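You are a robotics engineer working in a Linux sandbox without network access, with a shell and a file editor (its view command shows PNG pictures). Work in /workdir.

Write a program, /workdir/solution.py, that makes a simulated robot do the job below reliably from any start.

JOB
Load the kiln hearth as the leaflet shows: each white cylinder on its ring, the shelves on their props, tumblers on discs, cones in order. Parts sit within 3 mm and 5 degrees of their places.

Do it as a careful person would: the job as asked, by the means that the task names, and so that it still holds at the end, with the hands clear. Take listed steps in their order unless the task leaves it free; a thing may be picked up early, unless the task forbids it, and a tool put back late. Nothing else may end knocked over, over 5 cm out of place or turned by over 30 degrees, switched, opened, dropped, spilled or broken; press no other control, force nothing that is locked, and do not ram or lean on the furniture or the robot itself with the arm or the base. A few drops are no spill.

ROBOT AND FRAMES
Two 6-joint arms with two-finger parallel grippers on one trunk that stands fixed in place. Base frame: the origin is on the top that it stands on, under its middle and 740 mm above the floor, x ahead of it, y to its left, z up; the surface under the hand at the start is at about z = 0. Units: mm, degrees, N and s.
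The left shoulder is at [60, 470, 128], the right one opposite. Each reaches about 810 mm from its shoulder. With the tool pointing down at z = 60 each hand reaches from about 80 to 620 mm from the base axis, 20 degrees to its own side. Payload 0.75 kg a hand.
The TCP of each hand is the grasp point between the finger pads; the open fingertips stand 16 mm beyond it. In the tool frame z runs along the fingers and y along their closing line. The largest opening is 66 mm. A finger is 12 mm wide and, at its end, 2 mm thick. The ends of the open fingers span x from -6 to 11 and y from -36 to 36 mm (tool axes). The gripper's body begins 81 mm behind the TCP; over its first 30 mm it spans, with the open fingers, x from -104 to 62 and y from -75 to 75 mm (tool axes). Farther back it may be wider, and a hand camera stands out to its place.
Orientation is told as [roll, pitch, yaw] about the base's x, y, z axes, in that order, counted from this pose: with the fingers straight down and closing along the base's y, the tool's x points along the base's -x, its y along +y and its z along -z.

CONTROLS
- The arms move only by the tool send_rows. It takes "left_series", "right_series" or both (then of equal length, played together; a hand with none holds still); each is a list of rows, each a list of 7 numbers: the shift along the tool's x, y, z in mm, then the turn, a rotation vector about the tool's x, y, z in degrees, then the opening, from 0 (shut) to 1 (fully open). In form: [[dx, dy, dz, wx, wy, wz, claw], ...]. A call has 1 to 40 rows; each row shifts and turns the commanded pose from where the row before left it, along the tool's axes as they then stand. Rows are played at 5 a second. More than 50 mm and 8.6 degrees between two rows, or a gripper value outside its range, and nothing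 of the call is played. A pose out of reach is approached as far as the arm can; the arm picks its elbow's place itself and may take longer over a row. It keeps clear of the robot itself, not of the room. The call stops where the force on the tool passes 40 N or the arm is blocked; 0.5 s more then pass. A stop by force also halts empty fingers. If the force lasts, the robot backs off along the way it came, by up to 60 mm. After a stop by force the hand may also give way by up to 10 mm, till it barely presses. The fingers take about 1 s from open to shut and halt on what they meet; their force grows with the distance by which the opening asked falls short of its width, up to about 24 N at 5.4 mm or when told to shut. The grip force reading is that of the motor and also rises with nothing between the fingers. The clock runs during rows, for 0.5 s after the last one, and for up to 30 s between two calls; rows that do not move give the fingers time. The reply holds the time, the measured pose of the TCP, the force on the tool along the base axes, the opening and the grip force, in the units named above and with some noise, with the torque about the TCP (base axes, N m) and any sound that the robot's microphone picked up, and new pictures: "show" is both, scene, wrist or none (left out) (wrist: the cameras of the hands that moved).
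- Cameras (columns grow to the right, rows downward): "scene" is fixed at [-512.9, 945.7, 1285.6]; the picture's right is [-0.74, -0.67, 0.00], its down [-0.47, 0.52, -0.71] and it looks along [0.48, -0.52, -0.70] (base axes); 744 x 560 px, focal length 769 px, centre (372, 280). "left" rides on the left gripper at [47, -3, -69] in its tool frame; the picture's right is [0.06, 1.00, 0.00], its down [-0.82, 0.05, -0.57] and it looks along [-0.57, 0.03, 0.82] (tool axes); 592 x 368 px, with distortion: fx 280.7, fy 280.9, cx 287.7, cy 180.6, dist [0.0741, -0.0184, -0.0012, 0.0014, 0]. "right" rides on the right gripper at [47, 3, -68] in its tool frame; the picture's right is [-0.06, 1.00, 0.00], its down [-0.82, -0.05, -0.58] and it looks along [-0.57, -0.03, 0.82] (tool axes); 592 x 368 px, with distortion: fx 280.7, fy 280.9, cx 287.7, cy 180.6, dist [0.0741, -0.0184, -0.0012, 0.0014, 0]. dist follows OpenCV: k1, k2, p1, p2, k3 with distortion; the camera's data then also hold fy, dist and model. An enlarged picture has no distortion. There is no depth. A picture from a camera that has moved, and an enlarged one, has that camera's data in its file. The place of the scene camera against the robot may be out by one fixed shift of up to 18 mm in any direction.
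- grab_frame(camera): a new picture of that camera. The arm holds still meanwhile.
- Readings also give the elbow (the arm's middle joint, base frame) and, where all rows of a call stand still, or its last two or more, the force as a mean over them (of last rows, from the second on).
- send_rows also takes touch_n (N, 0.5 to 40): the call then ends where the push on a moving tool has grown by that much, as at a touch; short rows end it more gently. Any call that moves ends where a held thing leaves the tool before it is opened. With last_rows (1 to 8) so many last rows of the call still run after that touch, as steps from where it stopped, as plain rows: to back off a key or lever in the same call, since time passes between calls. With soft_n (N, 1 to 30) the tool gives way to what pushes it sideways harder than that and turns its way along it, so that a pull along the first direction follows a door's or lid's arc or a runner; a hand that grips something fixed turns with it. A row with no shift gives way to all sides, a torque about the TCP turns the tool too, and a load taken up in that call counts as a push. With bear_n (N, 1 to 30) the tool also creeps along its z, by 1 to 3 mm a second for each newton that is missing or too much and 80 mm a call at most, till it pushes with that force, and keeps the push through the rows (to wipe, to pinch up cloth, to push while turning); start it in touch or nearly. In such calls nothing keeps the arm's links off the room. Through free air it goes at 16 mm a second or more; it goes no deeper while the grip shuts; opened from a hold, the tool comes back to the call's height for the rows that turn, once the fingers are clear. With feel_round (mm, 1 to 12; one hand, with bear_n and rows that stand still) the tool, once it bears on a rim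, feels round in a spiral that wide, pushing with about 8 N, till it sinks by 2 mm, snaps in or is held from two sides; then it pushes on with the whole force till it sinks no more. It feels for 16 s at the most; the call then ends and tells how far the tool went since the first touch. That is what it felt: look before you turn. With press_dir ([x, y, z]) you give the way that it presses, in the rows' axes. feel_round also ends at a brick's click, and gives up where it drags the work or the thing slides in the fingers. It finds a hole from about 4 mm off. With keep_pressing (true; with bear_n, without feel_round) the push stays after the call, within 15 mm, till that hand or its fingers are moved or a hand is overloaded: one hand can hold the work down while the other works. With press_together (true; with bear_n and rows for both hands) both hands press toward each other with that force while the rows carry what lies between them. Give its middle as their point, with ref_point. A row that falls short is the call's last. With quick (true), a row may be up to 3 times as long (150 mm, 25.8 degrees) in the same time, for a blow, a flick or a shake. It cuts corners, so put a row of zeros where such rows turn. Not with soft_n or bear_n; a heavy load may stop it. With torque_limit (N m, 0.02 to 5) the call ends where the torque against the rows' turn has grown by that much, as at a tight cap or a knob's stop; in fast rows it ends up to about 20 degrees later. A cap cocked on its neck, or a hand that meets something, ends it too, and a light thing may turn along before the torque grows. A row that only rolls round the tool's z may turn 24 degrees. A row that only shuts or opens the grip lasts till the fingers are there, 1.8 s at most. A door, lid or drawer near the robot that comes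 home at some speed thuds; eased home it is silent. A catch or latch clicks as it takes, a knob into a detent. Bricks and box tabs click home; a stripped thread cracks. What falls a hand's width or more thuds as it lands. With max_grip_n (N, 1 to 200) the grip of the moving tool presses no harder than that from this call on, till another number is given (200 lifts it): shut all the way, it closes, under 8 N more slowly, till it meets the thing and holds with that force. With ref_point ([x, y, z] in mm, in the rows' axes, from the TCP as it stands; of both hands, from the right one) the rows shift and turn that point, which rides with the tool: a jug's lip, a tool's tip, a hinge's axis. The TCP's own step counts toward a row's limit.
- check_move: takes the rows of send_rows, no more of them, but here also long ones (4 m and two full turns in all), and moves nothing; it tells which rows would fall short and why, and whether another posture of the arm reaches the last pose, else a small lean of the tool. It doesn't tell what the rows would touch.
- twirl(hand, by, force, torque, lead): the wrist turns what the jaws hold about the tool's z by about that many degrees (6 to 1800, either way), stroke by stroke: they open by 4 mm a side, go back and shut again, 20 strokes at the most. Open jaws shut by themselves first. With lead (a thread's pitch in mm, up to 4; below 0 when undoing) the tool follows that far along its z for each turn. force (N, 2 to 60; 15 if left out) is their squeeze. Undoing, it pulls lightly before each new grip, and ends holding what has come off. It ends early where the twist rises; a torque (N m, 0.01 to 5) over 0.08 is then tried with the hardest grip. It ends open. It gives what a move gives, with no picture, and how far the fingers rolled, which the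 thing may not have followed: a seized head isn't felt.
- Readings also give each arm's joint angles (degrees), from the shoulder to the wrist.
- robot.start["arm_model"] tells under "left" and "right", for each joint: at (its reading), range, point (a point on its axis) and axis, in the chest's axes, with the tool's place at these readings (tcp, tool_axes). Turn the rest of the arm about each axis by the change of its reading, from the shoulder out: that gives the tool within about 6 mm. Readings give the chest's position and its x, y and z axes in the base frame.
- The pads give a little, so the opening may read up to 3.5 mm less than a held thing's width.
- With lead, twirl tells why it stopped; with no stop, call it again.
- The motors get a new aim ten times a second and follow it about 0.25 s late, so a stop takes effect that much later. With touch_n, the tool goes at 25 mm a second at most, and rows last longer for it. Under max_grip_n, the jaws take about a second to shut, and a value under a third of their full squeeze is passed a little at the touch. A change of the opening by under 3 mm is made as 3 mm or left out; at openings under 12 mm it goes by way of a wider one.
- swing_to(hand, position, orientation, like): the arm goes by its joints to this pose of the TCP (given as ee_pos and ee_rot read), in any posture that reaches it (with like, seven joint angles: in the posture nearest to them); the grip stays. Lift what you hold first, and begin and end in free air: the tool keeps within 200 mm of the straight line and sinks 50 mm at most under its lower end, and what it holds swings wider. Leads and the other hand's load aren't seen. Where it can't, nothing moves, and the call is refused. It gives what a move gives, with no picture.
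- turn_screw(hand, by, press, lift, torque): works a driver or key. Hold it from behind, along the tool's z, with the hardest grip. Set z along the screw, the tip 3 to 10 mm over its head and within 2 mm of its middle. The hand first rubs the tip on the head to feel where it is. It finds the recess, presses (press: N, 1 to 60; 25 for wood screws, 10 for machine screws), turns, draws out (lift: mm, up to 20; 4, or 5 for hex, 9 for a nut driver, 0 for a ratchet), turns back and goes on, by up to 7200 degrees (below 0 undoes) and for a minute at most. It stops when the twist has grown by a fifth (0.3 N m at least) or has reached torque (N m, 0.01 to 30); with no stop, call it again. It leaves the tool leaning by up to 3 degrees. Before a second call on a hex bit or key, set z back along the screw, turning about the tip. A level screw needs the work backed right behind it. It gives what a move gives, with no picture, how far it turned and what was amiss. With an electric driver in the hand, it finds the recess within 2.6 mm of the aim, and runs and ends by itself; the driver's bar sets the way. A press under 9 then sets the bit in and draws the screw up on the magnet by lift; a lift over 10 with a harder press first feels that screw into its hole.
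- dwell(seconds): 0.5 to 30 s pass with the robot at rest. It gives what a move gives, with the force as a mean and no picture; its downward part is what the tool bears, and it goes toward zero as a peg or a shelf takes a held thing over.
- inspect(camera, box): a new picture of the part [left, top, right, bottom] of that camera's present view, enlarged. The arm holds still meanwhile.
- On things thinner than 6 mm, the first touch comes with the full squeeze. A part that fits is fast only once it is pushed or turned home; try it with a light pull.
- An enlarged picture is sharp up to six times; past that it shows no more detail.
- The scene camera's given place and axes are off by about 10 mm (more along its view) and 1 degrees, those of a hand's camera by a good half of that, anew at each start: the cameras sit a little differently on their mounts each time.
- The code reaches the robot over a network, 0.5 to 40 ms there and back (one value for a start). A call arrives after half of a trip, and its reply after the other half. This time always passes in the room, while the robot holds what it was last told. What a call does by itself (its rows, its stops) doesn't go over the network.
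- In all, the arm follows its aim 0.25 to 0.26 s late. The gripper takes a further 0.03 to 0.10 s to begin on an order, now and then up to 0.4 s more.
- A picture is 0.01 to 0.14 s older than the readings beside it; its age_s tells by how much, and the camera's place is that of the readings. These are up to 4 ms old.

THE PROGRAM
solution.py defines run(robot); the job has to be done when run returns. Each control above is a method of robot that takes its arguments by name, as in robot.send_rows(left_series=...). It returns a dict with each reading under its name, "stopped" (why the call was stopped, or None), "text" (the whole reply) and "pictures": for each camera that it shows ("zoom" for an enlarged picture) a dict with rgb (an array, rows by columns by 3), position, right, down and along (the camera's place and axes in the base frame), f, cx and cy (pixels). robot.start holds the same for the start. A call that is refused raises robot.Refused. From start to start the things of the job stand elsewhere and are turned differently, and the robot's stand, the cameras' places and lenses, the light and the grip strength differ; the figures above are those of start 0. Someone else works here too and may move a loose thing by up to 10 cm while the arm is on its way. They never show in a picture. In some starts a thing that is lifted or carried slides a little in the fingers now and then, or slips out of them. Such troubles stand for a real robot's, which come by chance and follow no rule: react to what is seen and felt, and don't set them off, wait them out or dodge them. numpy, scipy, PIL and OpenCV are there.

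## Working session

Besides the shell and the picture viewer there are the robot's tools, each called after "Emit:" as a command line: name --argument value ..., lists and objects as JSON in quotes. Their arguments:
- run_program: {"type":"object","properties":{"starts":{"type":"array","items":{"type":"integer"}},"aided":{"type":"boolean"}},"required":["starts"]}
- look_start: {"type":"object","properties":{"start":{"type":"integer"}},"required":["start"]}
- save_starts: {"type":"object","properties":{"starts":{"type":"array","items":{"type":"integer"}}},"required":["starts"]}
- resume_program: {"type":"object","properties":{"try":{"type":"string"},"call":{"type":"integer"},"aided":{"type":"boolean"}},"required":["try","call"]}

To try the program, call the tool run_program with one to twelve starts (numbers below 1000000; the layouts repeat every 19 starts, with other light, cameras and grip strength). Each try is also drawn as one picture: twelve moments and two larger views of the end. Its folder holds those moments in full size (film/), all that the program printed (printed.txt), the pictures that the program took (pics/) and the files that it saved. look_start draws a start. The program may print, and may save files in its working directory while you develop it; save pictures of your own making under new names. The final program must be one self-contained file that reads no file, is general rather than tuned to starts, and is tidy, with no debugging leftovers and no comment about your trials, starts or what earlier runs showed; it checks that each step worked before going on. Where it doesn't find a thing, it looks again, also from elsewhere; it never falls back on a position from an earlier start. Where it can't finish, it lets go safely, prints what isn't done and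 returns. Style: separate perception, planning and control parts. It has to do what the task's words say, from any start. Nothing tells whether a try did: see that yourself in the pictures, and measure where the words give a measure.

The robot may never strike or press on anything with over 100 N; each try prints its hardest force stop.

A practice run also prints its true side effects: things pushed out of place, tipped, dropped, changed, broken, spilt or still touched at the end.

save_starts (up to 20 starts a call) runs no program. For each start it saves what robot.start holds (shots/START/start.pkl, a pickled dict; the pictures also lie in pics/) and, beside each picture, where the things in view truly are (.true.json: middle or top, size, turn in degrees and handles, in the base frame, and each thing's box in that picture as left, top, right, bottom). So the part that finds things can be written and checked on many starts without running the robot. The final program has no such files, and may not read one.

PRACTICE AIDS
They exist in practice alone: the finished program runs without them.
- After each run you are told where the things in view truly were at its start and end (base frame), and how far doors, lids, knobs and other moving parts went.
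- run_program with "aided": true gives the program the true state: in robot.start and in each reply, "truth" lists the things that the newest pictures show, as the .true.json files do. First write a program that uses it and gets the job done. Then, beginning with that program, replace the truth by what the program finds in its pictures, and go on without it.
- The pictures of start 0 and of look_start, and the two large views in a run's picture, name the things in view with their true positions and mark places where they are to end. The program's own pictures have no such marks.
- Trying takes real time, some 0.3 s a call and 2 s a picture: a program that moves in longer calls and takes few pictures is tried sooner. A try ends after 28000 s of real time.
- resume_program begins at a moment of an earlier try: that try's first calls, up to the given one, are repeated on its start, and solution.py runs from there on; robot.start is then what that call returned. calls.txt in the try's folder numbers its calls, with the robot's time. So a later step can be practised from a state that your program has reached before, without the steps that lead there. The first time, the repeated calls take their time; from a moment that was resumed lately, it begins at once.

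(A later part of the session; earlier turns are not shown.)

```bash
cd /workdir && cat src/e2_grasps.py src/e3_transfers.py src/f1_arm.py src/g1_cell.py
```

```text
# ======================================================================================================
# Planning: grasps, and the room that they need
# ======================================================================================================

class Relief:
    """A map of heights that tells quickly how much room there is for a hand coming from above."""

    CELL, ORIGIN, SIZE = 1.5, np.array([-150.0, -960.0]), np.array([700, 1280])
    MARGINS = np.array([0, 1.5, 3, 6, 12])
    UPWARD = 0.4   # a gap above a surface counts as 1 / UPWARD times as wide as one beside it

    def __init__(self, bodies):
        self.heights = np.zeros(self.SIZE, np.float32)
        for body in bodies:
            for solid in body.shape.solids:
                self.draw(solid, body.pose)
        kernels = [cv2.getStructuringElement(cv2.MORPH_ELLIPSE, (2 * round(margin / self.CELL) + 1,) * 2)
                   for margin in self.MARGINS]
        self.layers = np.array([cv2.dilate(self.heights, kernel).ravel() + np.float32(self.UPWARD * margin)
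                                for kernel, margin in zip(kernels, self.MARGINS)])

    def cells(self, points):
        return np.clip(((points[..., :2] - self.ORIGIN) / self.CELL + 0.5).astype(np.int32), 0, self.SIZE - 1)

    def draw(self, solid, pose):
        cells = self.cells(transform(pose, solid.corners))
        (x0, y0), (x1, y1) = cells.min(0), cells.max(0) + 1
        xs, ys = (np.arange(a, b, dtype=np.float32) * self.CELL + origin
                  for a, b, origin in zip((x0, y0), (x1, y1), self.ORIGIN))
        top, bottom = np.full((2, len(xs), len(ys)), [[[2000]], [[-2000]]], np.float32)
        for nx, ny, nz, offset in solid.planes @ inverse(pose):
            level = -(nx * xs[:, None] + ny * ys + offset - 0.3 * np.hypot(nx, ny)) / (nz if abs(nz) > 1e-4 else 1e-4)
            top, bottom = (np.minimum(top, level), bottom) if nz > -1e-4 else (top, np.maximum(bottom, level))
        patch = self.heights[x0:x1, y0:y1]
        patch[...] = np.maximum(patch, np.where(top >= bottom, top, 0))

    def height(self, points):
        return self.heights[tuple(np.moveaxis(self.cells(points), -1, 0))]

    def room(self, poses, points):
        """For each pose, the margin that the points (one set, or one for each pose) keep from the relief."""
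        rooms = np.zeros(len(poses))
        for first in range(0, len(poses), 400):
            rows = slice(first, first + 400)
            placed = transform_each(poses[rows], points if points.ndim == 2 else points[rows])
            cells = self.cells(placed) @ [self.SIZE[1], 1]
            gaps = np.array([(placed[..., 2] - layer[cells]).min(1) for layer in self.layers])
            shares = np.clip(gaps[:-1] / np.maximum(gaps[:-1] - gaps[1:], 1e-6), 0, 1)
            rooms[rows] = np.diff(self.MARGINS) @ shares
        return rooms

    def free_spots(self, table, radius, near, count):
        """Level spots on the table or on its boards, well spread: roomy ones that are not far from some points."""
        steps = cv2.morphologyEx(self.heights, cv2.MORPH_GRADIENT, np.ones((3, 3), np.uint8)) > 1.0
        level, low = (cv2.distanceTransform((~mask).astype(np.uint8), cv2.DIST_L2, 5) * self.CELL
                      for mask in (steps, self.heights > SLAT_TOP + 1))
        spots = level_grid((340, 0), 260, 640, 10.0)
        cells = tuple(self.cells(spots).T)
        spots[:, 2] = self.heights[cells]
        rooms = np.where((level[cells] > radius + 6) & (low[cells] > radius + 14), np.minimum(low[cells], 90), 0)
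        rooms[table.distance(spots * [1, 1, 0] - 15 * Z) > -14] = 0
        rooms[np.min([np.linalg.norm(spots - shoulder(side), axis=1) for side in SIDES.values()], axis=0) > 600] = 0
        rooms /= 1 + np.linalg.norm(spots[:, None] - near, axis=2).mean(1) / 500
        return spots[[column for _, column in best_ratings(rooms[None], spots, count, 60)]]


def spread_points(shape, spacings, growths):
    """Points on a shape's solids, each solid with its own spacing and grown by its own margin."""
    points = []
    for solid, spacing, growth in zip(shape.solids, spacings, growths):
        _, first = np.unique(np.floor(solid.surface / spacing), axis=0, return_index=True)
        own = np.vstack([solid.corners, solid.surface[first]])
        points.append(own + growth * unit(own - solid.centre))
    return np.vstack(points)


FINGER_POINTS = spread_points(FINGER, (5, 10, 20), (0, 1, 3))
PALM_POINTS = spread_points(PALM, (20, 16, 20, 40), (7, 5, 7, 7))
LINK_POINTS = {index: spread_points(LINKS[index], (60, 60), (12, 12)) for index in (2, 3, 4)}
FINGER_GAP = 5.0       # between each finger and the part on the way down to it
HOVER = 55.0           # how far above a grasp or a place the hand stops to look
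STEEPEST = 58.0        # the tool's largest angle from pointing down
TIGHTEST = 1.0         # the least room between the hand and other things
RELAY_COST = 5.0


def hand_points(openings):
    fingers = FINGER_POINTS + np.asarray(openings)[:, None, None] / 2 * Y
    palms = np.broadcast_to(PALM_POINTS, (len(fingers), *PALM_POINTS.shape))
    return np.concatenate([fingers, fingers * [1, -1, 1], palms], axis=1)


@dataclass
class Grasps:
    """Poses of the tool in a part's frame, with the width held, the spot touched and a cost for each."""
    tools: np.ndarray
    widths: np.ndarray
    contacts: np.ndarray
    costs: np.ndarray

    def __getitem__(self, index):
        return Grasps(self.tools[index], self.widths[index], self.contacts[index], self.costs[index])

    @property
    def openings(self):
        return np.minimum(self.widths + 2 * FINGER_GAP, WIDEST)


def grasp_fan(contact, closing, width, cost=0.0, depth=7.0, floor=None):
    """Grasps that close along one line, coming from all round it; the fingertips stay above a floor, if given."""
    for angle in range(0, 360, 10):
        approach = turn(closing * angle) @ -Z
        rotation = np.column_stack([cross(closing, approach), closing, approach])
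        tool = make_pose(rotation, contact - rotation @ [1.5, 0, FINGERTIP - depth])
        if floor is not None and approach[2] < 0:
            tool[2, 3] += max(0.0, floor - transform(tool, FINGER.solids[0].corners)[:, 2].min())
        if floor is None or approach[2] < -0.5:
            yield tool, width, contact, cost


def cone_fans():
    """Across a face and the opposite edge; or, to lift it from lying, across the face that it lies on."""
    def radius(z):
        return np.interp(z, (-30, 30), CONE_RADII)

    fans = [grasp_fan(np.array([radius(z) / 4, 0, z]), side * X, 1.5 * radius(z), cost)
            for z, cost in ((6.0, 0.0), (16.0, 1.0)) for side in (1, -1)]
    lying = YELLOW.resting(YELLOW.rests[1], 0, 0, 0, 0)
    for side in (1, -1):
        contact = transform(lying, np.array([-radius(-8) / 2, 0, -8.0]))
        for tool, *_ in grasp_fan(contact, side * Y, 0, depth=1.0, floor=0.6):
            fans.append([(inverse(lying) @ tool, 3 ** 0.5 * radius(-12), np.array([0, 0, -8.0]), 12.0)])
    return fans


def grasps_of(kind):
    width, length, height = np.ptp(kind.shape.corners, axis=0)
    if kind is DISC:
        fans = [grasp_fan(-1.5 * Z, Y, width, depth=3.0, floor=-2.4)]
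    elif kind is SHELF:
        fans = [grasp_fan(0 * Z, X, width, depth=8.0, floor=-9.0)]
    elif kind is PLAQUE:
        fans = [grasp_fan(y * Y, side * X, width, abs(y) / 12, depth=5.0) for y in (0, 15, -15) for side in (1, -1)]
        fans += [grasp_fan(Z, side * X, width, 0.2, depth=3.0, floor=-4.0) for side in (1, -1)]
    elif kind is PROP:
        fans = [grasp_fan(z * Z, axis, size, cost + extra) for z, cost in ((24, 0.0), (30, 0.8), (12, 0.5), (0, 1.0))
                for axis, size, extra in ((Y, length, 0.0), (X, width, 0.5))]
    elif kind is TILE:
        fans = [grasp_fan(z * Z, axis, size, cost + extra) for z, cost in ((2, 0.0), (8, 0.7), (-12, 1.5))
                for axis, size, extra in ((X, 7.0, 0.0), (Y, length, 2.0))]
    elif kind.turns == 3:
        fans = cone_fans()
    else:
        fans = [grasp_fan(z * Z, Y, width, cost)
                for z, cost in ((height / 2 - 13, 0.0), (height / 2 - 7, 0.8), (0, 0.8), (13 - height / 2, 1.5))]
    grasps = Grasps(*(np.array(column, float) for column in zip(*itertools.chain(*fans))))
    backs = hand_points(grasps.widths)[:, hand_points([0])[0, :, 2] < -45]
    return grasps[Body(kind.shape, np.eye(4)).distance(transform_each(grasps.tools, backs)).min(1) > 3]


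GRASPS = {kind: grasps_of(kind) for kind in KINDS}


def leeway(joints):
    """The joints' room; that of a nearly straight elbow counts for less, as it yields little reach."""
    return np.fmin(joint_room(joints), 0.4 * (joints[:, 2] - USABLE_JOINTS[0, 2]))


def station_costs(model, kind, poses, grasps, relief, start=None):
    """The cost of each grasp (columns) on the part at each pose (rows), and its best tool pose among the symmetries."""
    turned = poses[:, None] @ kind.symmetries
    approaches = turned[..., 2, :3] @ grasps.tools[:, :3, 2].T
    slopes = np.degrees(np.arcsin(np.clip(np.abs(turned[..., 2, :3] @ grasps.tools[:, :3, 1].T), 0, 1)))
    station, symmetry, grasp = np.nonzero((approaches < -np.cos(np.radians(STEEPEST))) & (slopes < 32))
    tools = turned[station, symmetry] @ grasps.tools[grasp]
    joints = model.rough_joints(tools)
    reach = np.minimum(leeway(joints), leeway(model.rough_joints(shifted(tools, HOVER * Z))))
    station, symmetry, grasp, tools, joints, reach = (a[reach > 1.5] for a in (station, symmetry, grasp, tools, joints, reach))
    levers = np.einsum("kij,kj->ki", turned[station, symmetry, :3, :3], grasps.contacts[grasp] - kind.mass_centre)
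    costs = ((angle_between(tools[:, :3, 2], -Z) / 32) ** 2 + (slopes[station, symmetry, grasp] / 12) ** 2
             + (angle_between(tools[:, :3, :3] @ model.mount[:3, 2], -Z) / 62) ** 4 + (7 / reach) ** 2
             + dot(levers[:, :2], levers[:, :2]) / 16 ** 2 + (np.minimum(levers[:, 2], 0) / 10) ** 2)
    if start is not None:
        costs += travel(start, joints) / 250
    rooms = np.zeros(len(costs))
    for opening in np.unique(grasps.openings[grasp]):
        same = grasps.openings[grasp] == opening
        rooms[same] = relief.room(tools[same], hand_points([opening])[0])
    roomy = rooms > TIGHTEST
    frames = model.frames(joints[roomy])
    for index, points in LINK_POINTS.items():
        rooms[roomy] = np.minimum(rooms[roomy], relief.room(frames[:, index], points))
    costs += np.where(rooms > TIGHTEST, (5.5 / np.maximum(rooms, TIGHTEST)) ** 2, np.inf)
    least = np.full((len(poses), len(grasps.costs)), np.inf)
    best = np.zeros((*least.shape, 4, 4))
    order = np.argsort(-costs)
    least[station[order], grasp[order]], best[station[order], grasp[order]] = costs[order], tools[order]
    return least, best


# ======================================================================================================
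# Planning: the transfers that take a part to its place
# ======================================================================================================

@dataclass
class Transfer:
    """One hand takes a part with one grasp and sets it down at a goal; the cost includes what must follow."""
    thing: Part
    arm: object
    grasp: Grasps
    tool: np.ndarray
    goal: np.ndarray
    final: bool
    cost: float


def way_out(tool):
    """The direction nearest to up in which open fingers slide off a part."""
    return unit(Z - tool[:3, 1] * tool[2, 1])


def lookout(model, tool, opening, obstacles):
    """A pose back from a grasp, from which the hand's camera sees the part and the way down to it is free."""
    hover = shifted(tool, HOVER * way_out(tool))
    for distance, share in itertools.product((110, 80, 140, 55), (0, 0.35, 0.7, 1)):
        pose = shifted(tool, distance * unit((1 - share) * way_out(tool) - share * tool[:3, 2]))
        _, row, depth = transform(inverse(pose @ model.mount), transform(tool, 20 * Z))
        joints = model.joints(straight_line(pose, hover, 15.0))
        if abs(row) < 0.5 * depth and joint_room(joints).min() > 1:
            gaps = arm_clearance(model, joints, opening, obstacles, limit=16)
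            if gaps.min() >= gaps[-1] - 1:
                return pose
    return hover


def relay_poses(kind, relief, table, near, downs):
    """Poses in which a part can be set down on free spots."""
    poses = []
    for down in downs:
        rest = kind.resting(down, 0, 0, 0, 0)
        radius = np.linalg.norm(transform(rest, kind.shape.corners)[:, :2], axis=1).max()
        poses += [kind.resting(down, *spot, yaw) for spot in relief.free_spots(table, radius, near, 16 // len(downs))
                  for yaw in kind.yaws(down, 30)]
    return np.array(poses).reshape(-1, 4, 4)


def plan_placing(arm, thing, width, goals, relief):
    """The best of the goals, turned as suits the hand, for a part as it lies in the fingers; None if none will do."""
    grip = inverse(thing.pose) @ arm.tool
    grasp = Grasps(grip[None], np.array([width]), transform(grip, 9 * Z)[None], np.zeros(1))
    costs, tools = station_costs(arm.model, thing.kind, goals, grasp, relief, arm.joints)
    return tools[costs.argmin(), 0] @ inverse(grip) if costs.min(initial=np.inf) < np.inf else None


class Planner:
    """Chooses the next transfer, and shuns those that have failed."""

    def __init__(self, world, arms):
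        self.world, self.arms = world, arms
        self.failures = []

    def penalties(self, kind):
        """For each arm and grasp, a cost that grows with the failures of grasps like it."""
        grasps = GRASPS[kind]
        costs = np.zeros((len(self.arms), len(grasps.costs)))
        for failed in (transfer for transfer in self.failures if transfer.thing.kind is kind):
            angles = angle_between(grasps.tools[:, :3, 2], failed.grasp.tools[:3, 2])
            alike = np.exp(-(angles / 15) ** 2) * (np.abs(grasps.widths - failed.grasp.widths) < 1)
            costs += np.outer([3.0 if arm is failed.arm else 1.0 for arm in self.arms], alike)
        return costs

    def transfer(self, thing, target, ignored=()):
        """The first transfer of the best way that brings a part to the target; with none, to any free spot.

        A way is one transfer, or leads over one or two free spots where the part is taken anew.
        """
        kind, grasps, relief = thing.kind, GRASPS[thing.kind], Relief(self.world.bodies(thing, *ignored))
        everything = np.ones((len(self.arms), len(grasps.costs)), bool)
        handling = grasps.costs + self.penalties(kind)

        def costs_at(poses, wanted):
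            costs = np.full((len(poses), *wanted.shape), np.inf)
            for index, arm in enumerate(self.arms):
                costs[:, index, wanted[index]] = station_costs(arm.model, kind, poses, grasps[wanted[index]], relief)[0]
            return costs

        def cheapest(totals, goals, final):
            goal, arm, grasp = np.unravel_index(totals.argmin(), totals.shape)
            return Transfer(thing, self.arms[arm], grasps[grasp], tools[arm, grasp], goals[goal], final, totals.min())

        starts = [station_costs(arm.model, kind, thing.pose[None], grasps, relief, arm.joints) for arm in self.arms]
        picks, tools = (np.concatenate(column) for column in zip(*starts))
        picks, ends = picks + handling, [thing.pose] if target is None else [thing.pose, target]
        places = np.full(picks.shape, np.inf) if target is None else costs_at(target[None], everything)[0]
        best = cheapest((picks + places)[None], [target], True)
        least = picks.min() + (0 if target is None else (places + handling).min() + RELAY_COST)
        for downs in ([-Z], kind.rests[:2]):
            if least == np.inf or best.cost < least + (1.5 if len(downs) == 1 else 15):
                break
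            relays = relay_poses(kind, relief, self.world.table, np.array(ends)[:, :3, 3], downs)
            if len(relays):
                wanted = (picks < picks.min() + 8) | (places < places.min() + 5) if len(downs) == 1 else everything
                stations = costs_at(relays, wanted)
                onward = np.linalg.norm(relays[:, None, :3, 3] - np.array(ends)[:, :3, 3], axis=2).sum(1) / 500
                if target is not None:
                    last = (stations + places + handling).min((1, 2)) + RELAY_COST
                    arrivals = (stations + last[:, None, None]).min(0)
                    onward += np.minimum(last, (stations + arrivals + handling).min((1, 2)) + RELAY_COST)
                best = min(best, cheapest(picks + stations + onward[:, None, None], relays, False), key=lambda t: t.cost)
        return best

    def with_clearing(self, transfer, target, kept=()):
        """The transfer, or one that takes a neighbour out of its way if that is worth it."""
        thing = transfer.thing
        spots = np.array([thing.position] if target is None else [thing.position, target[:3, 3]])
        gaps = {other: other.distance(spots).min() - thing.shape.bounds[1]
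                for other in self.world.loose if other is not thing and other not in kept}
        near = sorted((other for other in gaps if gaps[other] < 70), key=gaps.get)
        if transfer.cost < 12 or not near or self.transfer(thing, target, near).cost + 9 >= transfer.cost:
            return transfer
        costs = {other: self.transfer(thing, target, [other]).cost for other in near[:4]}
        for other in sorted(costs, key=costs.get):
            clearing = self.transfer(other, None)
            if not kept:
                clearing = self.with_clearing(clearing, None, [thing])
            if clearing.cost < np.inf and (transfer.cost == np.inf or clearing.cost + costs[other] < transfer.cost):
                return clearing
        return transfer

    def next_transfer(self, slot):
        """The transfer that brings a slot nearer to being loaded."""
        target = self.world.target(slot)
        in_the_way = [thing for thing in self.world.loose if overlap(part(slot.kind, shifted(target, 2 * Z)), thing, -3.0)]
        for thing in in_the_way:
            if thing.kind is not slot.kind or len(in_the_way) > 1:
                return self.with_clearing(self.transfer(thing, None), None)
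        things = in_the_way or [thing for thing in self.world.loose if thing.kind is slot.kind]
        transfers = sorted((self.transfer(thing, target) for thing in things), key=lambda transfer: transfer.cost)
        for transfer in transfers:
            transfer = self.with_clearing(transfer, target)
            if transfer.cost < np.inf:
                return transfer
        raise Trouble(f"no grasp was found for the {slot.name}")


# ======================================================================================================
# Control: one arm
# ======================================================================================================

class Trouble(Exception):
    """A step did not go as planned."""


class Lost(Trouble):
    """A part is not where it should be; it is likely near a spot."""

    def __init__(self, message, near):
        super().__init__(message)
        self.near = near


def read_tool(reply, hand):
    rotation = Rotation.from_euler("xyz", reply[f"{hand}_ee_rot"], degrees=True).as_matrix()
    return make_pose(rotation @ np.diag([-1.0, 1.0, -1.0]), reply[f"{hand}_ee_pos"])


def rows_between(start, end):
    """Shifts and turns, along the tool's axes and within a row's limits, that lead from one pose to another."""
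    twist = twist_between(start, end)
    count = int(max(np.linalg.norm(twist[:3]) / 48, np.linalg.norm(twist[3:]) / 8.3)) + 1
    poses = [blend(start, end, i / count) for i in range(count + 1)]
    steps = [inverse(a) @ b for a, b in zip(poses, poses[1:])]
    return [[*step[:3, 3].tolist(), *turn_vector(step[:3, :3]).tolist()] for step in steps]


class Arm:
    """An arm's readings and motions.

    Each joint sags under its command and stops short of it by its friction. So the command leads by the sag
    and, while the joint is to turn, by the friction's band. Both are learnt from every free motion.
    """

    BAND = np.array([0.1, 0.9, 0.4, 0.07, 0.1, 0.1])
    NEGLIGIBLE = np.array([0.05, 0.08, 0.12, 0.08, 0.08, 0.2])

    def __init__(self, robot, hand):
        self.robot, self.hand, self.side = robot, hand, SIDES[hand]
        self.command = read_tool(robot.start, hand)
        mount, drawn = inverse(self.command) @ camera_pose(robot.start["pictures"][hand]), CAMERA_PLACE * [1, self.side, 1]
        if np.linalg.norm(mount[:3, 3] - drawn) < 3:   # the difference is only the reading's error
            mount[:3, 3] = drawn
        self.model = ArmModel(self.side, mount)
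        self.sag, self.band = np.array([0, -1.0, -0.35, 0, -0.1, 0]), self.BAND
        self.asked_opening, self.bias = WIDEST, np.zeros(6)
        self.note(robot.start)

    def note_camera(self, picture):
        """The camera's pose is the finer reading; the tool's readings are made to agree with it."""
        tool = camera_pose(picture) @ inverse(self.model.given_mount)
        self.joints, self.bias = solve_joints(self.side, tool), twist_between(read_tool(self.reply, self.hand), tool)

    def note(self, reply):
        tool = read_tool(reply, self.hand)
        self.joints = solve_joints(self.side, motion(self.bias, tool[:3, 3]) @ tool)
        self.opening = reply[f"{self.hand}_finger_gap"]
        self.force = np.array(reply[f"{self.hand}_wrist_force"])
        self.reply = reply

    @property
    def tool(self):
        return self.model.tool(self.joints)

    @property
    def holding(self):
        return self.asked_opening == 0 and self.opening > 1.5

    def bodies(self):
        return arm_bodies(self.model.frames(self.joints), self.opening)

    def send(self, rows, **options):
        """Play rows; after a stop the command is where the tool stands."""
        for first in range(0, len(rows), 40):
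            series = [[*row, self.asked_opening / WIDEST] for row in rows[first:first + 40]]
            reply = self.robot.send_rows(**{f"{self.hand}_series": series}, show="none", **options)
            self.note(reply)
            if reply["stopped"] or "short" in reply["text"]:
                self.command = read_tool(reply, self.hand)
                log("STOP", reply["text"])  # dev
                raise Trouble(f"the {self.hand} arm stopped: {reply['stopped'] or 'a row fell short'}")

    def play(self, waypoints, free=True):
        """Lead the joints through the waypoints, one for each row, and leave them at rest within their bands."""
        trail = np.vstack([[self.joints] * 3, waypoints])
        ways = np.clip((trail[3:] - trail[:-3]) / self.NEGLIGIBLE, -1, 1) ** 3
        leads = np.vstack([ways, ways[-1], np.zeros(6)]) * self.band + self.sag
        rows = []
        for command in link_frames(self.side, np.vstack([waypoints, [waypoints[-1]] * 2]) + leads)[:, 6]:
            rows += rows_between(self.command, command)
            self.command = command
        self.send(rows)
        trace(self, trail, ways, free)  # dev
        if free:
            short, far = waypoints[-1] - self.joints, np.abs(trail[-1] - trail[0]).max() > 12
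            self.sag = self.sag + (0.9 if far else 0.45) * np.abs(ways[-1]) * short
            self.band = np.clip(self.band + (not far) * 0.15 * ways[-1] * short, 0.5 * self.BAND, 1.6 * self.BAND)

    def follow(self, path, stride=40.0, free=True):
        """Go along a path of joint angles."""
        self.play(paced(self.side, np.vstack([self.joints, path]), stride), free)

    def glide(self, tool, stride=8.0, free=True):
        """Go in a straight line to a pose of the tool."""
        path = self.model.joints(straight_line(self.tool, tool))
        if np.isnan(path).any():
            raise Trouble(f"the {self.hand} arm can't reach that far")
        self.follow(path[1:], stride, free)

    def back_off(self, shift):
        """Go by a shift, or by as much of it as can be reached."""
        path = self.model.joints(straight_line(self.tool, shifted(self.tool, shift)))[1:]
        path = path[np.cumsum(np.isnan(path[:, 0])) == 0]
        if len(path):
            self.follow(path, 10.0, free=False)

    def settle(self, tool, within=0.6):
        """Bring the tool, which is already near, precisely to a pose."""
        for _ in range(7):
            miss = twist_between(self.tool, tool)
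            if np.linalg.norm(miss * [1, 1, 0.7, 0.8, 0.8, 0.8]) < within:
                break
            self.glide(tool, 5.0)
            within *= 1.12
        log(f"   settled after {_}", twist_between(tool, self.tool))  # dev

    def anchor(self):
        """Give the arm a command that is known exactly, where it stands."""
        position, orientation = (list(self.reply[f"{self.hand}_ee_{name}"]) for name in ("pos", "rot"))
        self.command = read_tool(self.reply, self.hand)
        self.note(self.robot.swing_to(hand=self.hand, position=position, orientation=orientation,
                                      like=list(self.reply[f"{self.hand}_joint angles"])))

    def set_fingers(self, opening):
        """Open or shut the fingers while the arm holds still."""
        self.asked_opening = float(np.clip(opening, 0, WIDEST))
        self.send([[0.0] * 6] * 3)


# ======================================================================================================
# Control: both arms among the things on the table
# ======================================================================================================

class Cell:
    def __init__(self, robot):
        self.world = World()
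        self.arms = [Arm(robot, hand) for hand in SIDES]
        self.cameras = {arm: WristCamera(robot, arm) for arm in self.arms}
        self.scene = SceneCamera(robot, self.arms)

    def obstacles(self, arm, *without):
        others = [body for other in self.arms if other is not arm for body in other.bodies()]
        return [GROUND, *self.world.bodies(*without), *others]

    def go(self, arm, goal, held=None):
        """Take an arm, and the part that it holds, round everything known to a posture."""
        load = held and Body(held.shape, inverse(arm.tool) @ held.pose)
        opening = max(arm.opening, arm.asked_opening)
        route = plan_route(arm.model, arm.joints, goal, opening, self.obstacles(arm, held), load)
        if route is None:
            raise Trouble(f"the {arm.hand} arm has no free way")
        try:
            arm.follow(route, 28.0 if held else 42.0)
        finally:
            if held:
                held.pose = arm.tool @ load.pose

    def park(self, arm):
        """Fold an arm away, where it hides the least from the scene camera."""
        middle = WORKTOP[0] if self.world.hearth is None else self.world.hearth.position[:2]
        posture = parking_posture(arm.model, self.obstacles(arm), self.scene.pose[:3, 3], middle)
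        if travel(arm.joints, posture) > 8:
            self.go(arm, posture)

    def make_way(self, arm):
        for other in self.arms:
            if other is not arm and travel(other.joints, PARKS).min() > 8:
                self.park(other)
```

```bash
cd /workdir && cat src/g2_survey.py src/g3_handling.py src/h_job.py dev/live.py dev/full_stub.py dev/ed.py
```

```text
# ======================================================================================================
# Control: moving the cameras to calibrate them and to find the things
# ======================================================================================================

SURVEY_ROUNDS = [[(200, 480), (200, 250), (500, 250), (520, 480)],
                 [(330, 600), (90, 330), (130, 100), (370, 60), (350, 350), (620, 330), (620, 600)],
                 [(180, 560), (60, 220), (240, 150), (260, 400), (440, 200), (450, 450), (650, 450)]]


class Surveyor:
    def __init__(self, cell):
        self.cell, self.world = cell, cell.world
        self.random = np.random.default_rng(0)

    def sight_from_scene(self):
        """Find the hearth with the scene camera; while the arms hide it, they are parked in other ways."""
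        cell = self.cell
        for posture in [None, *PARKS]:
            for arm in cell.arms:
                with contextlib.suppress(Trouble):
                    cell.park(arm) if posture is None else cell.go(arm, posture)
            pose, support = find_hearth(cell.scene.tiles(1)[0])
            hearth = Body(HEARTH, pose)
            sighting = support > 0.3 and sight_hearth(cell.scene.view(hearth.corners, 1.3), hearth)
            if sighting:
                return flat_pose(*pose[:2, 3], 0, yaw_of(pose)), sighting
        raise Trouble("the hearth was not found")

    def sight_from_arm(self, arm, sightings):
        """Look at the hearth from many postures, and refine the arms' models with each look."""
        cell, hearth, seen = self.cell, self.world.hearth, sightings[arm]
        for count in (10, 6, 6):
            target = hearth.position + Z * HEARTH_TOP
            for posture in calibration_postures(arm.model, target, arm.joints, cell.obstacles(arm), count, self.random):
                with contextlib.suppress(Trouble):
                    cell.go(arm, posture)
                sighting = sight_hearth(cell.cameras[arm].view(hearth.corners, 1.1 if len(seen) > 2 else 1.7), hearth)
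                if sighting:
                    sighting.joints = arm.joints
                    seen.append(sighting)
                    models, hearth.pose = calibrate([a.model for a in sightings], list(sightings.values()), hearth.pose)
                    for each, model in zip(sightings, models):
                        each.model = model
            log(arm.hand, "sightings", len(seen), np.array([np.linalg.norm(twist_between(arm.model.camera(s.joints), hearth.pose @ s.camera, hearth.position)[:3]) for s in seen]))  # dev
            if len(seen) >= 8:
                return cell.park(arm)
        raise Trouble(f"the {arm.hand} hand's camera does not see the hearth")

    def calibrate(self):
        """Calibrate the arms and the cameras on the hearth; anew if the hearth was moved meanwhile."""
        cell = self.cell
        for arm in cell.arms:
            arm.anchor()
        pose, sighting = self.sight_from_scene()
        for _ in range(3):
            self.world.hearth, before = Body(HEARTH, pose), sighting
            sightings = {arm: [] for arm in cell.arms}
            with contextlib.suppress(Trouble):
                for arm in cell.arms:
                    self.sight_from_arm(arm, sightings)
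            pose, sighting = self.sight_from_scene()
            moved = twist_between(inverse(before.camera), inverse(sighting.camera))
            log("hearth in scene moved", moved)  # dev
            if min(map(len, sightings.values())) >= 8 and np.linalg.norm(moved[:2]) < 2 and np.linalg.norm(moved[3:]) < 1:
                cell.scene.pose = place_scene_camera(cell.scene, sighting, self.world.hearth)
                return
        raise Trouble("the cameras could not be calibrated")

    def look_from_above(self, arm, target, distance, shuffle):
        """Views of a spot from a near posture; or, with some shuffle (degrees), from one that is less near."""
        cell = self.cell
        postures = viewpoints(arm.model, target, (distance,), (10, 25, 35))
        ways = travel(arm.joints, postures) + self.random.uniform(0, shuffle, len(postures))
        postures = postures[np.argsort(ways)[:80]]
        postures = postures[arm_clearance(arm.model, postures, WIDEST, cell.obstacles(arm)) >= 40]
        cell.make_way(arm)
        for posture in postures[:20:7]:
            with contextlib.suppress(Trouble):
                arm.asked_opening = WIDEST
                cell.go(arm, posture)
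                return cell.cameras[arm].tiles(2)
        return []

    def scene_views(self, centres, half):
        box = block((-half, -half, 0), (half, half, 70)).corners
        return [self.cell.scene.view(box + [x, y, 0], 1.0) for x, y in centres]

    def survey_views(self, spots, shuffle):
        """For each camera, views of the whole worktop."""
        cell, views = self.cell, {}
        for arm in cell.arms:
            views[cell.cameras[arm]] = [view for x, y in spots
                                        for view in self.look_from_above(arm, np.array([x, y * arm.side, 20.0]), 380, shuffle)]
            cell.park(arm)
        views[cell.scene] = self.scene_views(itertools.product((140, 370, 600), np.arange(-2, 3) * 250), 120)
        return views

    def find_missing(self, views, grid):
        world = self.world
        found = find_parts(views, world.missing, grid, world.supports, world.bodies())
        for c in found: log(f"  found {c.part.kind.name} {c.part.position} tilt {angle_between(c.part.pose[:3, 2], Z):.0f} sup {c.fit.support:.2f} col {c.colour:.2f}")  # dev
        world.parts += [part(candidate.part.kind, seated(candidate.part)) for candidate in found]

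    def survey(self):
        """Find the table, the fixtures, the parts and whatever else lies about."""
        world, by_camera = self.world, self.survey_views(SURVEY_ROUNDS[0], 0)
        for camera, views in by_camera.items():
            camera.neutral = balance_colours(views)
        views = sum(by_camera.values(), [])
        wanted = [(BOARDS[1], 280 * Y), (BOARDS[-1], -280 * Y), (LEAFLET, 160 * X), (TABLETOP, -20 * X)]
        found = find_fixtures(views, [(shape, world.hearth.position + offset) for shape, offset in wanted], world.hearth)
        log("fixtures", *[f"{b.position[:2]} {yaw_of(b.pose):.1f} {f.support:.2f};" for b, f in found], "hearth", world.hearth.position)  # dev
        *world.boards, leaflet, world.table = [body for body, _ in found]
        world.fixtures = [leaflet]
        self.find_missing(views, level_grid(*WORKTOP, GRID))
        world.fixtures += [*find_clutter(views, world.bodies(), world.table), Body(WALLS, world.table.pose)]

    def search(self, near):
        """Look for the missing parts round a spot, from two sides."""
        cell = self.cell
        arm = min(cell.arms, key=lambda each: np.linalg.norm(each.tool[:3, 3] - near))
        views = [view for shuffle in (0, 150) for view in self.look_from_above(arm, near * [1, 1, 0] + 30 * Z, 340, shuffle)]
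        cell.park(arm)
        views += self.scene_views(rectangle(160, 160, *near[:2]), 90)
        self.find_missing(views, level_grid(near[:2], 170, 170, GRID))

    def search_everywhere(self, turn_number):
        spots = SURVEY_ROUNDS[(turn_number + 1) % len(SURVEY_ROUNDS)]
        self.find_missing(sum(self.survey_views(spots, 60 * turn_number).values(), []), level_grid(*WORKTOP, GRID))


# ======================================================================================================
# Control: picking and placing, guided by the cameras
# ======================================================================================================

class Handler:
    """Carries out one transfer."""

    def __init__(self, cell, transfer, slot):
        self.cell, self.world, self.transfer, self.slot = cell, cell.world, transfer, slot
        self.arm, self.thing = transfer.arm, transfer.thing
        self.camera, self.calibrated = cell.cameras[self.arm], self.arm.model
        self.width, self.opening = float(transfer.grasp.widths), float(transfer.grasp.openings)
        self.origin = self.thing.pose
        self.grip = None   # the tool's pose in the frame of the part, while that is held

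    @property
    def others(self):
        return self.world.bodies(self.thing)

    def lose(self, thing, why):
        self.world.forget(thing)
        raise Lost(f"the {thing.kind.name} {why}", thing.position)

    def check_surroundings(self, spot):
        """Make sure that the loose parts round a spot are still where they were."""
        near = [other for other in self.world.loose
                if other is not self.thing and np.linalg.norm(other.position - spot) < 200]
        if near:
            points = np.vstack([other.corners for other in near])
            views = [self.camera.view(points, 1.1), self.cell.scene.view(points, 1.1)]
            for other in near:
                if not still_there(views, other, self.world.bodies(other)):
                    self.lose(other, "is no longer where it was")

    def sight_resting(self, views, reach):
        """Measure the part; as the level that it rests on is known, an error of height is the arm's."""
        arm, thing = self.arm, self.thing
        fit = fit_resting(views, thing, self.others, reach)
        found = part(thing.kind, fit.shift @ thing.pose)
        log(f"   sight {twist_between(thing.pose, found.pose)} sup {fit.support:.2f} ev {fit.evidence:.0f}"); snap("sight", views, [found], self.others)  # dev
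        if fit.support < 0.4 and fit.expected > 25:
            self.lose(thing, "is not where it should be")
        thing.pose = seated(found)
        arm.model = arm.model.moved(make_pose(position=thing.position - found.position))

    def close_up(self, padding=1.4):
        return [self.camera.view(self.thing.corners, padding)]

    def approach(self):
        """Bring the open fingers round the part; returns the grasp in the part's frame."""
        arm, thing, cell = self.arm, self.thing, self.cell
        grip = inverse(thing.pose) @ self.transfer.tool
        cell.make_way(arm)
        arm.asked_opening = self.opening
        cell.go(arm, arm.model.joints(lookout(arm.model, self.transfer.tool, self.opening, cell.obstacles(arm))))
        self.sight_resting(self.close_up(1.8), 8.0)
        self.check_surroundings(thing.position)
        if Relief(self.others).room((thing.pose @ grip)[None], hand_points([self.opening])[0])[0] < 0.6 * TIGHTEST:
            raise Trouble(f"there is no room for that grasp on the {thing.kind.name}")
        up = way_out(thing.pose @ grip)
        arm.glide(shifted(thing.pose @ grip, HOVER * up), 20.0)
        self.sight_resting(self.close_up(), 4.0)
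        arm.settle(shifted(thing.pose @ grip, HOVER * up), 1.2)
        arm.glide(shifted(thing.pose @ grip, 4 * up), 10.0)
        self.sight_resting(self.close_up(), 3.0)
        arm.settle(shifted(thing.pose @ grip, 4 * up), 0.9)
        arm.glide(thing.pose @ grip, 3.0, free=False)
        log("   at grasp", twist_between(thing.pose @ grip, arm.tool))  # dev
        return grip

    def pick(self):
        arm, thing, grip = self.arm, self.thing, self.approach()
        arm.set_fingers(0)
        log(f"   gap {arm.opening:.1f} of {self.width:.1f}", twist_between(thing.pose @ grip, arm.tool))  # dev
        if not arm.holding or abs(arm.opening + 1.5 - self.width) > 7:
            raise Trouble(f"the fingers missed the {thing.kind.name}")
        closing = arm.tool[:3, 1]
        centred = Body(thing.shape, shifted(thing.pose, closing * (closing @ twist_between(thing.pose @ grip, arm.tool)[:3])))
        views = self.close_up()
        fit = register(views, [centred], centred.position, (0.7, 0.7, 0.3, 0.5, 0.5, 1.5), 1.5, self.others)
        log(f"   closed {twist_between(np.eye(4), inverse(arm.tool) @ fit.shift @ arm.tool, 9 * Z)} sup {fit.support:.2f} ev {fit.evidence:.0f}"); snap("closed", views, [Body(thing.shape, fit.shift @ centred.pose)], self.others)  # dev
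        self.origin = thing.pose = fit.shift @ centred.pose
        self.grip = inverse(thing.pose) @ arm.tool
        self.move_part(shifted(thing.pose, HOVER * Z), 9.0)
        arm.model = self.calibrated
        self.sight_held(self.close_up())

    def track(self):
        self.thing.pose = self.arm.tool @ inverse(self.grip)

    def move_part(self, pose, stride, within=None, free=True):
        """Take the held part in a straight line to a pose, and settle it there if a tolerance is given."""
        try:
            self.arm.glide(pose @ self.grip, stride, free)
            if within:
                self.arm.settle(pose @ self.grip, within)
        finally:
            self.track()

    def sight_held(self, views):
        arm, thing = self.arm, self.thing
        if not arm.holding:
            raise Trouble(f"the {thing.kind.name} slipped out")
        self.track()
        fit = fit_held(views, thing, arm.tool, self.others)
        snap("held", views, [Body(thing.shape, fit.shift @ thing.pose)], self.others)  # dev
        if fit.support > 0.4:
            thing.pose = fit.shift @ thing.pose
            self.grip = inverse(thing.pose) @ arm.tool

    def look_over_load(self, goal):
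        """Line the arm's model up with the hearth and its load; returns both cameras' views of the part there."""
        arm, load = self.arm, self.world.load
        others = self.world.bodies(*load)
        views = [*self.close_up(), self.camera.view(np.vstack([body.corners for body in load]), 1.0)]
        fit = register(views, load, goal[:3, 3], (1.0, 1.0, 1.0, 0.3, 0.3, 0.3), 2.5, others)
        log(f"   drift {twist_between(np.eye(4), fit.shift, goal[:3, 3])} sup {fit.support:.2f} ev {fit.evidence:.0f}"); snap("drift", views[1:], [Body(b.shape, fit.shift @ b.pose) for b in load], others)  # dev
        if fit.support > 0.45:
            arm.model = arm.model.moved(inverse(fit.shift))
        views = [views[0], self.cell.scene.view(self.thing.corners, 1.3)]
        views[0].move(self.camera.pose)
        for view in views:
            blank_edges(view, load, others)
        return views

    def bring_above(self, goals):
        """Carry the part over the best of the goals; returns that goal, turned as suits the hand."""
        arm, thing, relief = self.arm, self.thing, Relief(self.others)
        for _ in range(4):
            goal = plan_placing(arm, thing, self.width, goals, relief)
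            if goal is None:
                break
            above = shifted(goal, HOVER * Z)
            if np.linalg.norm(twist_between(thing.pose, above)) < 10:
                return goal
            self.cell.go(arm, arm.model.joints(above @ self.grip), thing)
            self.sight_held(self.close_up())
        raise Trouble(f"the {thing.kind.name} can't be set down as it is held")

    def place(self, goals, on_load):
        """Set the part down at one of the goals, let go, and see where it has come to rest."""
        arm, thing, goal = self.arm, self.thing, self.bring_above(goals)

        def look():
            return self.look_over_load(goal) if on_load else self.close_up()

        depth = self.slot.depth if on_load else 0.0
        if not on_load:
            self.check_surroundings(goal[:3, 3])
        for height, stride, within in ((depth + 12, 10.0, None), (depth + 3, 5.0, 0.6)):
            self.sight_held(look())
            self.move_part(shifted(goal, height * Z), stride, within)
        log("   above goal", twist_between(goal, thing.pose))  # dev
        self.move_part(shifted(goal, -0.8 * Z), 3.0, free=False)
        log("   at goal", twist_between(goal, thing.pose), arm.force)  # dev
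        arm.set_fingers(self.opening)
        thing.pose, self.grip = goal, None
        arm.back_off(HOVER * way_out(arm.tool))
        self.sight_resting(look(), 5.0)

    def put_aside(self):
        """Get rid of the held part: on a free spot, or else where it was taken."""
        thing, relief = self.thing, Relief(self.others)
        self.arm.back_off(0.5 * HOVER * Z)
        self.track()
        for downs in ([-Z], thing.kind.rests[1:2], None):
            goals = self.origin[None] if downs is None else relay_poses(thing.kind, relief, self.world.table, thing.position, downs)
            try:
                return self.place(goals, False)
            except Trouble as trouble:
                log("   put aside:", trouble)  # dev
                if self.grip is None or not self.arm.holding:
                    raise

    def recover(self):
        """After trouble, leave the hand empty and clear of the part."""
        arm = self.arm
        if self.grip is not None and arm.holding:
            return self.put_aside()
        if arm.holding:
            arm.set_fingers(self.opening)
        arm.back_off(HOVER * way_out(arm.tool))
        if self.grip is not None:
            self.lose(self.thing, "slipped out")

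    def run(self):
        try:
            self.pick()
            self.place(self.transfer.goal[None], self.transfer.final)
        except Trouble as trouble:
            log("TROUBLE", trouble)  # dev
            self.recover()
            raise
        finally:
            self.arm.model = self.calibrated


# ======================================================================================================
# The job
# ======================================================================================================

class Job:
    def __init__(self, robot):
        self.cell = Cell(robot)
        self.world = self.cell.world
        self.surveyor = Surveyor(self.cell)
        self.planner = Planner(self.world, self.cell.arms)

    def prepare(self):
        self.surveyor.calibrate()
        self.surveyor.survey()

    def find_everything(self):
        for turn_number in range(3):
            if self.world.missing:
                self.surveyor.search_everywhere(turn_number)

    def load(self, slot):
        for _ in range(8):
            checkpoint(self)  # dev
            self.find_everything()
            transfer = self.planner.next_transfer(slot)
            log(f"{slot.name}: {transfer.thing.kind.name} at {transfer.thing.position} by {transfer.arm.hand} tilt {angle_between(transfer.tool[:3, 2], -Z):.0f} cost {transfer.cost:.1f} final {transfer.final} to {transfer.goal[:3, 3]}")  # dev
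            try:
                Handler(self.cell, transfer, slot).run()
            except Lost as lost:
                log("LOST", lost)  # dev
                self.surveyor.search(lost.near)
                continue
            except Trouble:
                self.planner.failures.append(transfer)
                continue
            if transfer.final:
                distance, angle = misplacement(transfer.thing, self.world.target(slot))
                log(f"RESULT {slot.name} {distance:.1f} mm {angle:.1f} deg")  # dev
                if distance < 6 and angle < 4:
                    self.world.loaded[slot] = transfer.thing
                    return
        raise Trouble(f"the {slot.name} is not in its place")

    def work(self):
        for slot in PLAN:
            if slot not in self.world.loaded:
                self.load(slot)
        for arm in self.cell.arms:
            self.cell.park(arm)
"""dev hooks for live runs: log, snap, checkpoint, resume"""
import lib,os,io,traceback,resource
from lib import *
from rec import Rec
G=vars(lib); ST={'n':0,'robot':None,'base':0,'t':0}
OUT=open('log.txt','a')
def now():
    return ST['base']+ST['robot'].n
def log(*a):
    print(f"[{now()}]",*a,file=OUT,flush=True)
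os.makedirs('snap',exist_ok=True)
def snap(name,views,bodies,others=()):
    for i,v in enumerate(views):
        cv2.imwrite(f'snap/{now():04d}_{name}{i}.jpg',draw(v,bodies,others),[1,80])
    nm={id(v):k for k,v in statics().items()}
    pk=lambda B:[(nm.get(id(b.shape)) or [s.corners for s in b.shape.solids],b.pose) for b in B]
    pickle.dump(dict(views=[{**pack0(v),'rgb':cv2.imencode('.jpg',v.rgb,[1,96,cv2.IMWRITE_JPEG_SAMPLING_FACTOR,cv2.IMWRITE_JPEG_SAMPLING_FACTOR_444])[1]} for v in views],bodies=pk(bodies),others=pk(others)),open(f'snap/{now():04d}_{name}.pkl','wb'))
def pack0(v): return dict(f=v.focal,cx=v.centre[0]+.5,cy=v.centre[1]+.5,pose=v.pose,blk=[([s.corners for s in b.shape.solids],b.pose) for b in v.blockers])
def statics():
    d={}
    for k,v in G.items():
        if isinstance(v,(Shape,Kind,Body)): d[k]=v
    for i,s in enumerate(PLAN): d[f'slot{i}']=s
    for k in KINDS: d['shape '+k.name]=k.shape
    for k,v in BOARDS.items(): d[f'board{k}']=v
    d['robot']=ST['robot']
    return d
def dump(o,path):
    ids={id(v):k for k,v in statics().items()}
    class P(pickle.Pickler):
        def persistent_id(s,x): return ids.get(id(x))
    with open(path,'wb') as f: P(f).dump(o)
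def undump(path):
    d=statics()
    class U(pickle.Unpickler):
        def persistent_load(s,k): return d[k]
    return U(open(path,'rb')).load()
def checkpoint(job):
    os.makedirs('ck',exist_ok=True); dump(job,f'ck/{now()}.pkl'); a=job.cell.arms
    log(f"CHECKPOINT t={max(x.reply['time_s'] for x in a):.0f} cpu={time.process_time():.0f} mem={resource.getrusage(0).ru_maxrss//1000}")
def probe(h,goal,label):
    if not ST.get('probe'): return
    m=h.arm.model; t0=h.arm.tool; V=h.look_over_load(goal); t=part(h.thing.kind,h.thing.pose); top=transform(goal,Z*t.shape.corners[:,2].max())
    out=[]
    for lean in (0.05,3):
        f=register(V[:1],[t],top,(3,3,3,lean,lean,2),2.5,h.others); out+=[twist_between(nearest_symmetry(t.kind,goal,t.pose),f.shift@t.pose,top),f'{f.support:.2f}']
    log('   PROBE',label,'top',*out,'tool',twist_between(goal@h.grip,t0)[:3],h.arm.force); snap(label,V,[Body(t.shape,f.shift@t.pose)],h.others); h.arm.model=m
TR=open('trace.pkl','ab')
def trace(arm,trail,ways,free):
    pickle.dump(dict(n=now(),side=arm.side,start=trail[0],goal=trail[-1],rows=len(trail)-3,way=ways[-1],sag=arm.sag,band=arm.band,end=arm.joints,free=free,hold=arm.holding,t=arm.reply['time_s']),TR); TR.flush()
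G.update(trace=trace,probe=probe,log=log,snap=snap,checkpoint=checkpoint)
def begin(robot):
    r=Rec(robot,ST.get("keep",False)); ST['robot']=r
    if robot.start['time_s']>1:
        resume=[l.strip() for l in open('/workdir/resume.txt') if l.split('/')[-3].split('_')[1]==os.getcwd().split('/')[-1].split('_')[1]][-1]; log('RESUME',resume)
        ST['base']=int(os.path.basename(resume)[:-4]); return undump(resume)
    return Job(r)
import sys; sys.path.insert(0,'/workdir/dev')
from live import *
def run(robot):
    job=begin(robot)
    try:
        if job.world.table is None: job.prepare()
        job.work()
    except Exception:
        log(traceback.format_exc()); print(traceback.format_exc()[-200:])
    print('loaded',len(job.world.loaded))
def sub(f,a,b,n=1):
    f=f if f[0]=='/' else __import__('glob').glob(f'/workdir/src/{f}*')[0]
    s=open(f).read(); assert s.count(a)>=1,(f,a); open(f,'w').write(s.replace(a,b) if n==0 else s.replace(a,b,n))
def between(f,a,b,new):
    """replace from the start of a up to (not including) b; b=None: to the end"""
    f=f if f[0]=='/' else __import__('glob').glob(f'/workdir/src/{f}*')[0]
    s=open(f).read(); i=s.index(a); j=len(s) if b is None else s.index(b,i+1); open(f,'w').write(s[:i]+new+s[j:])
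```

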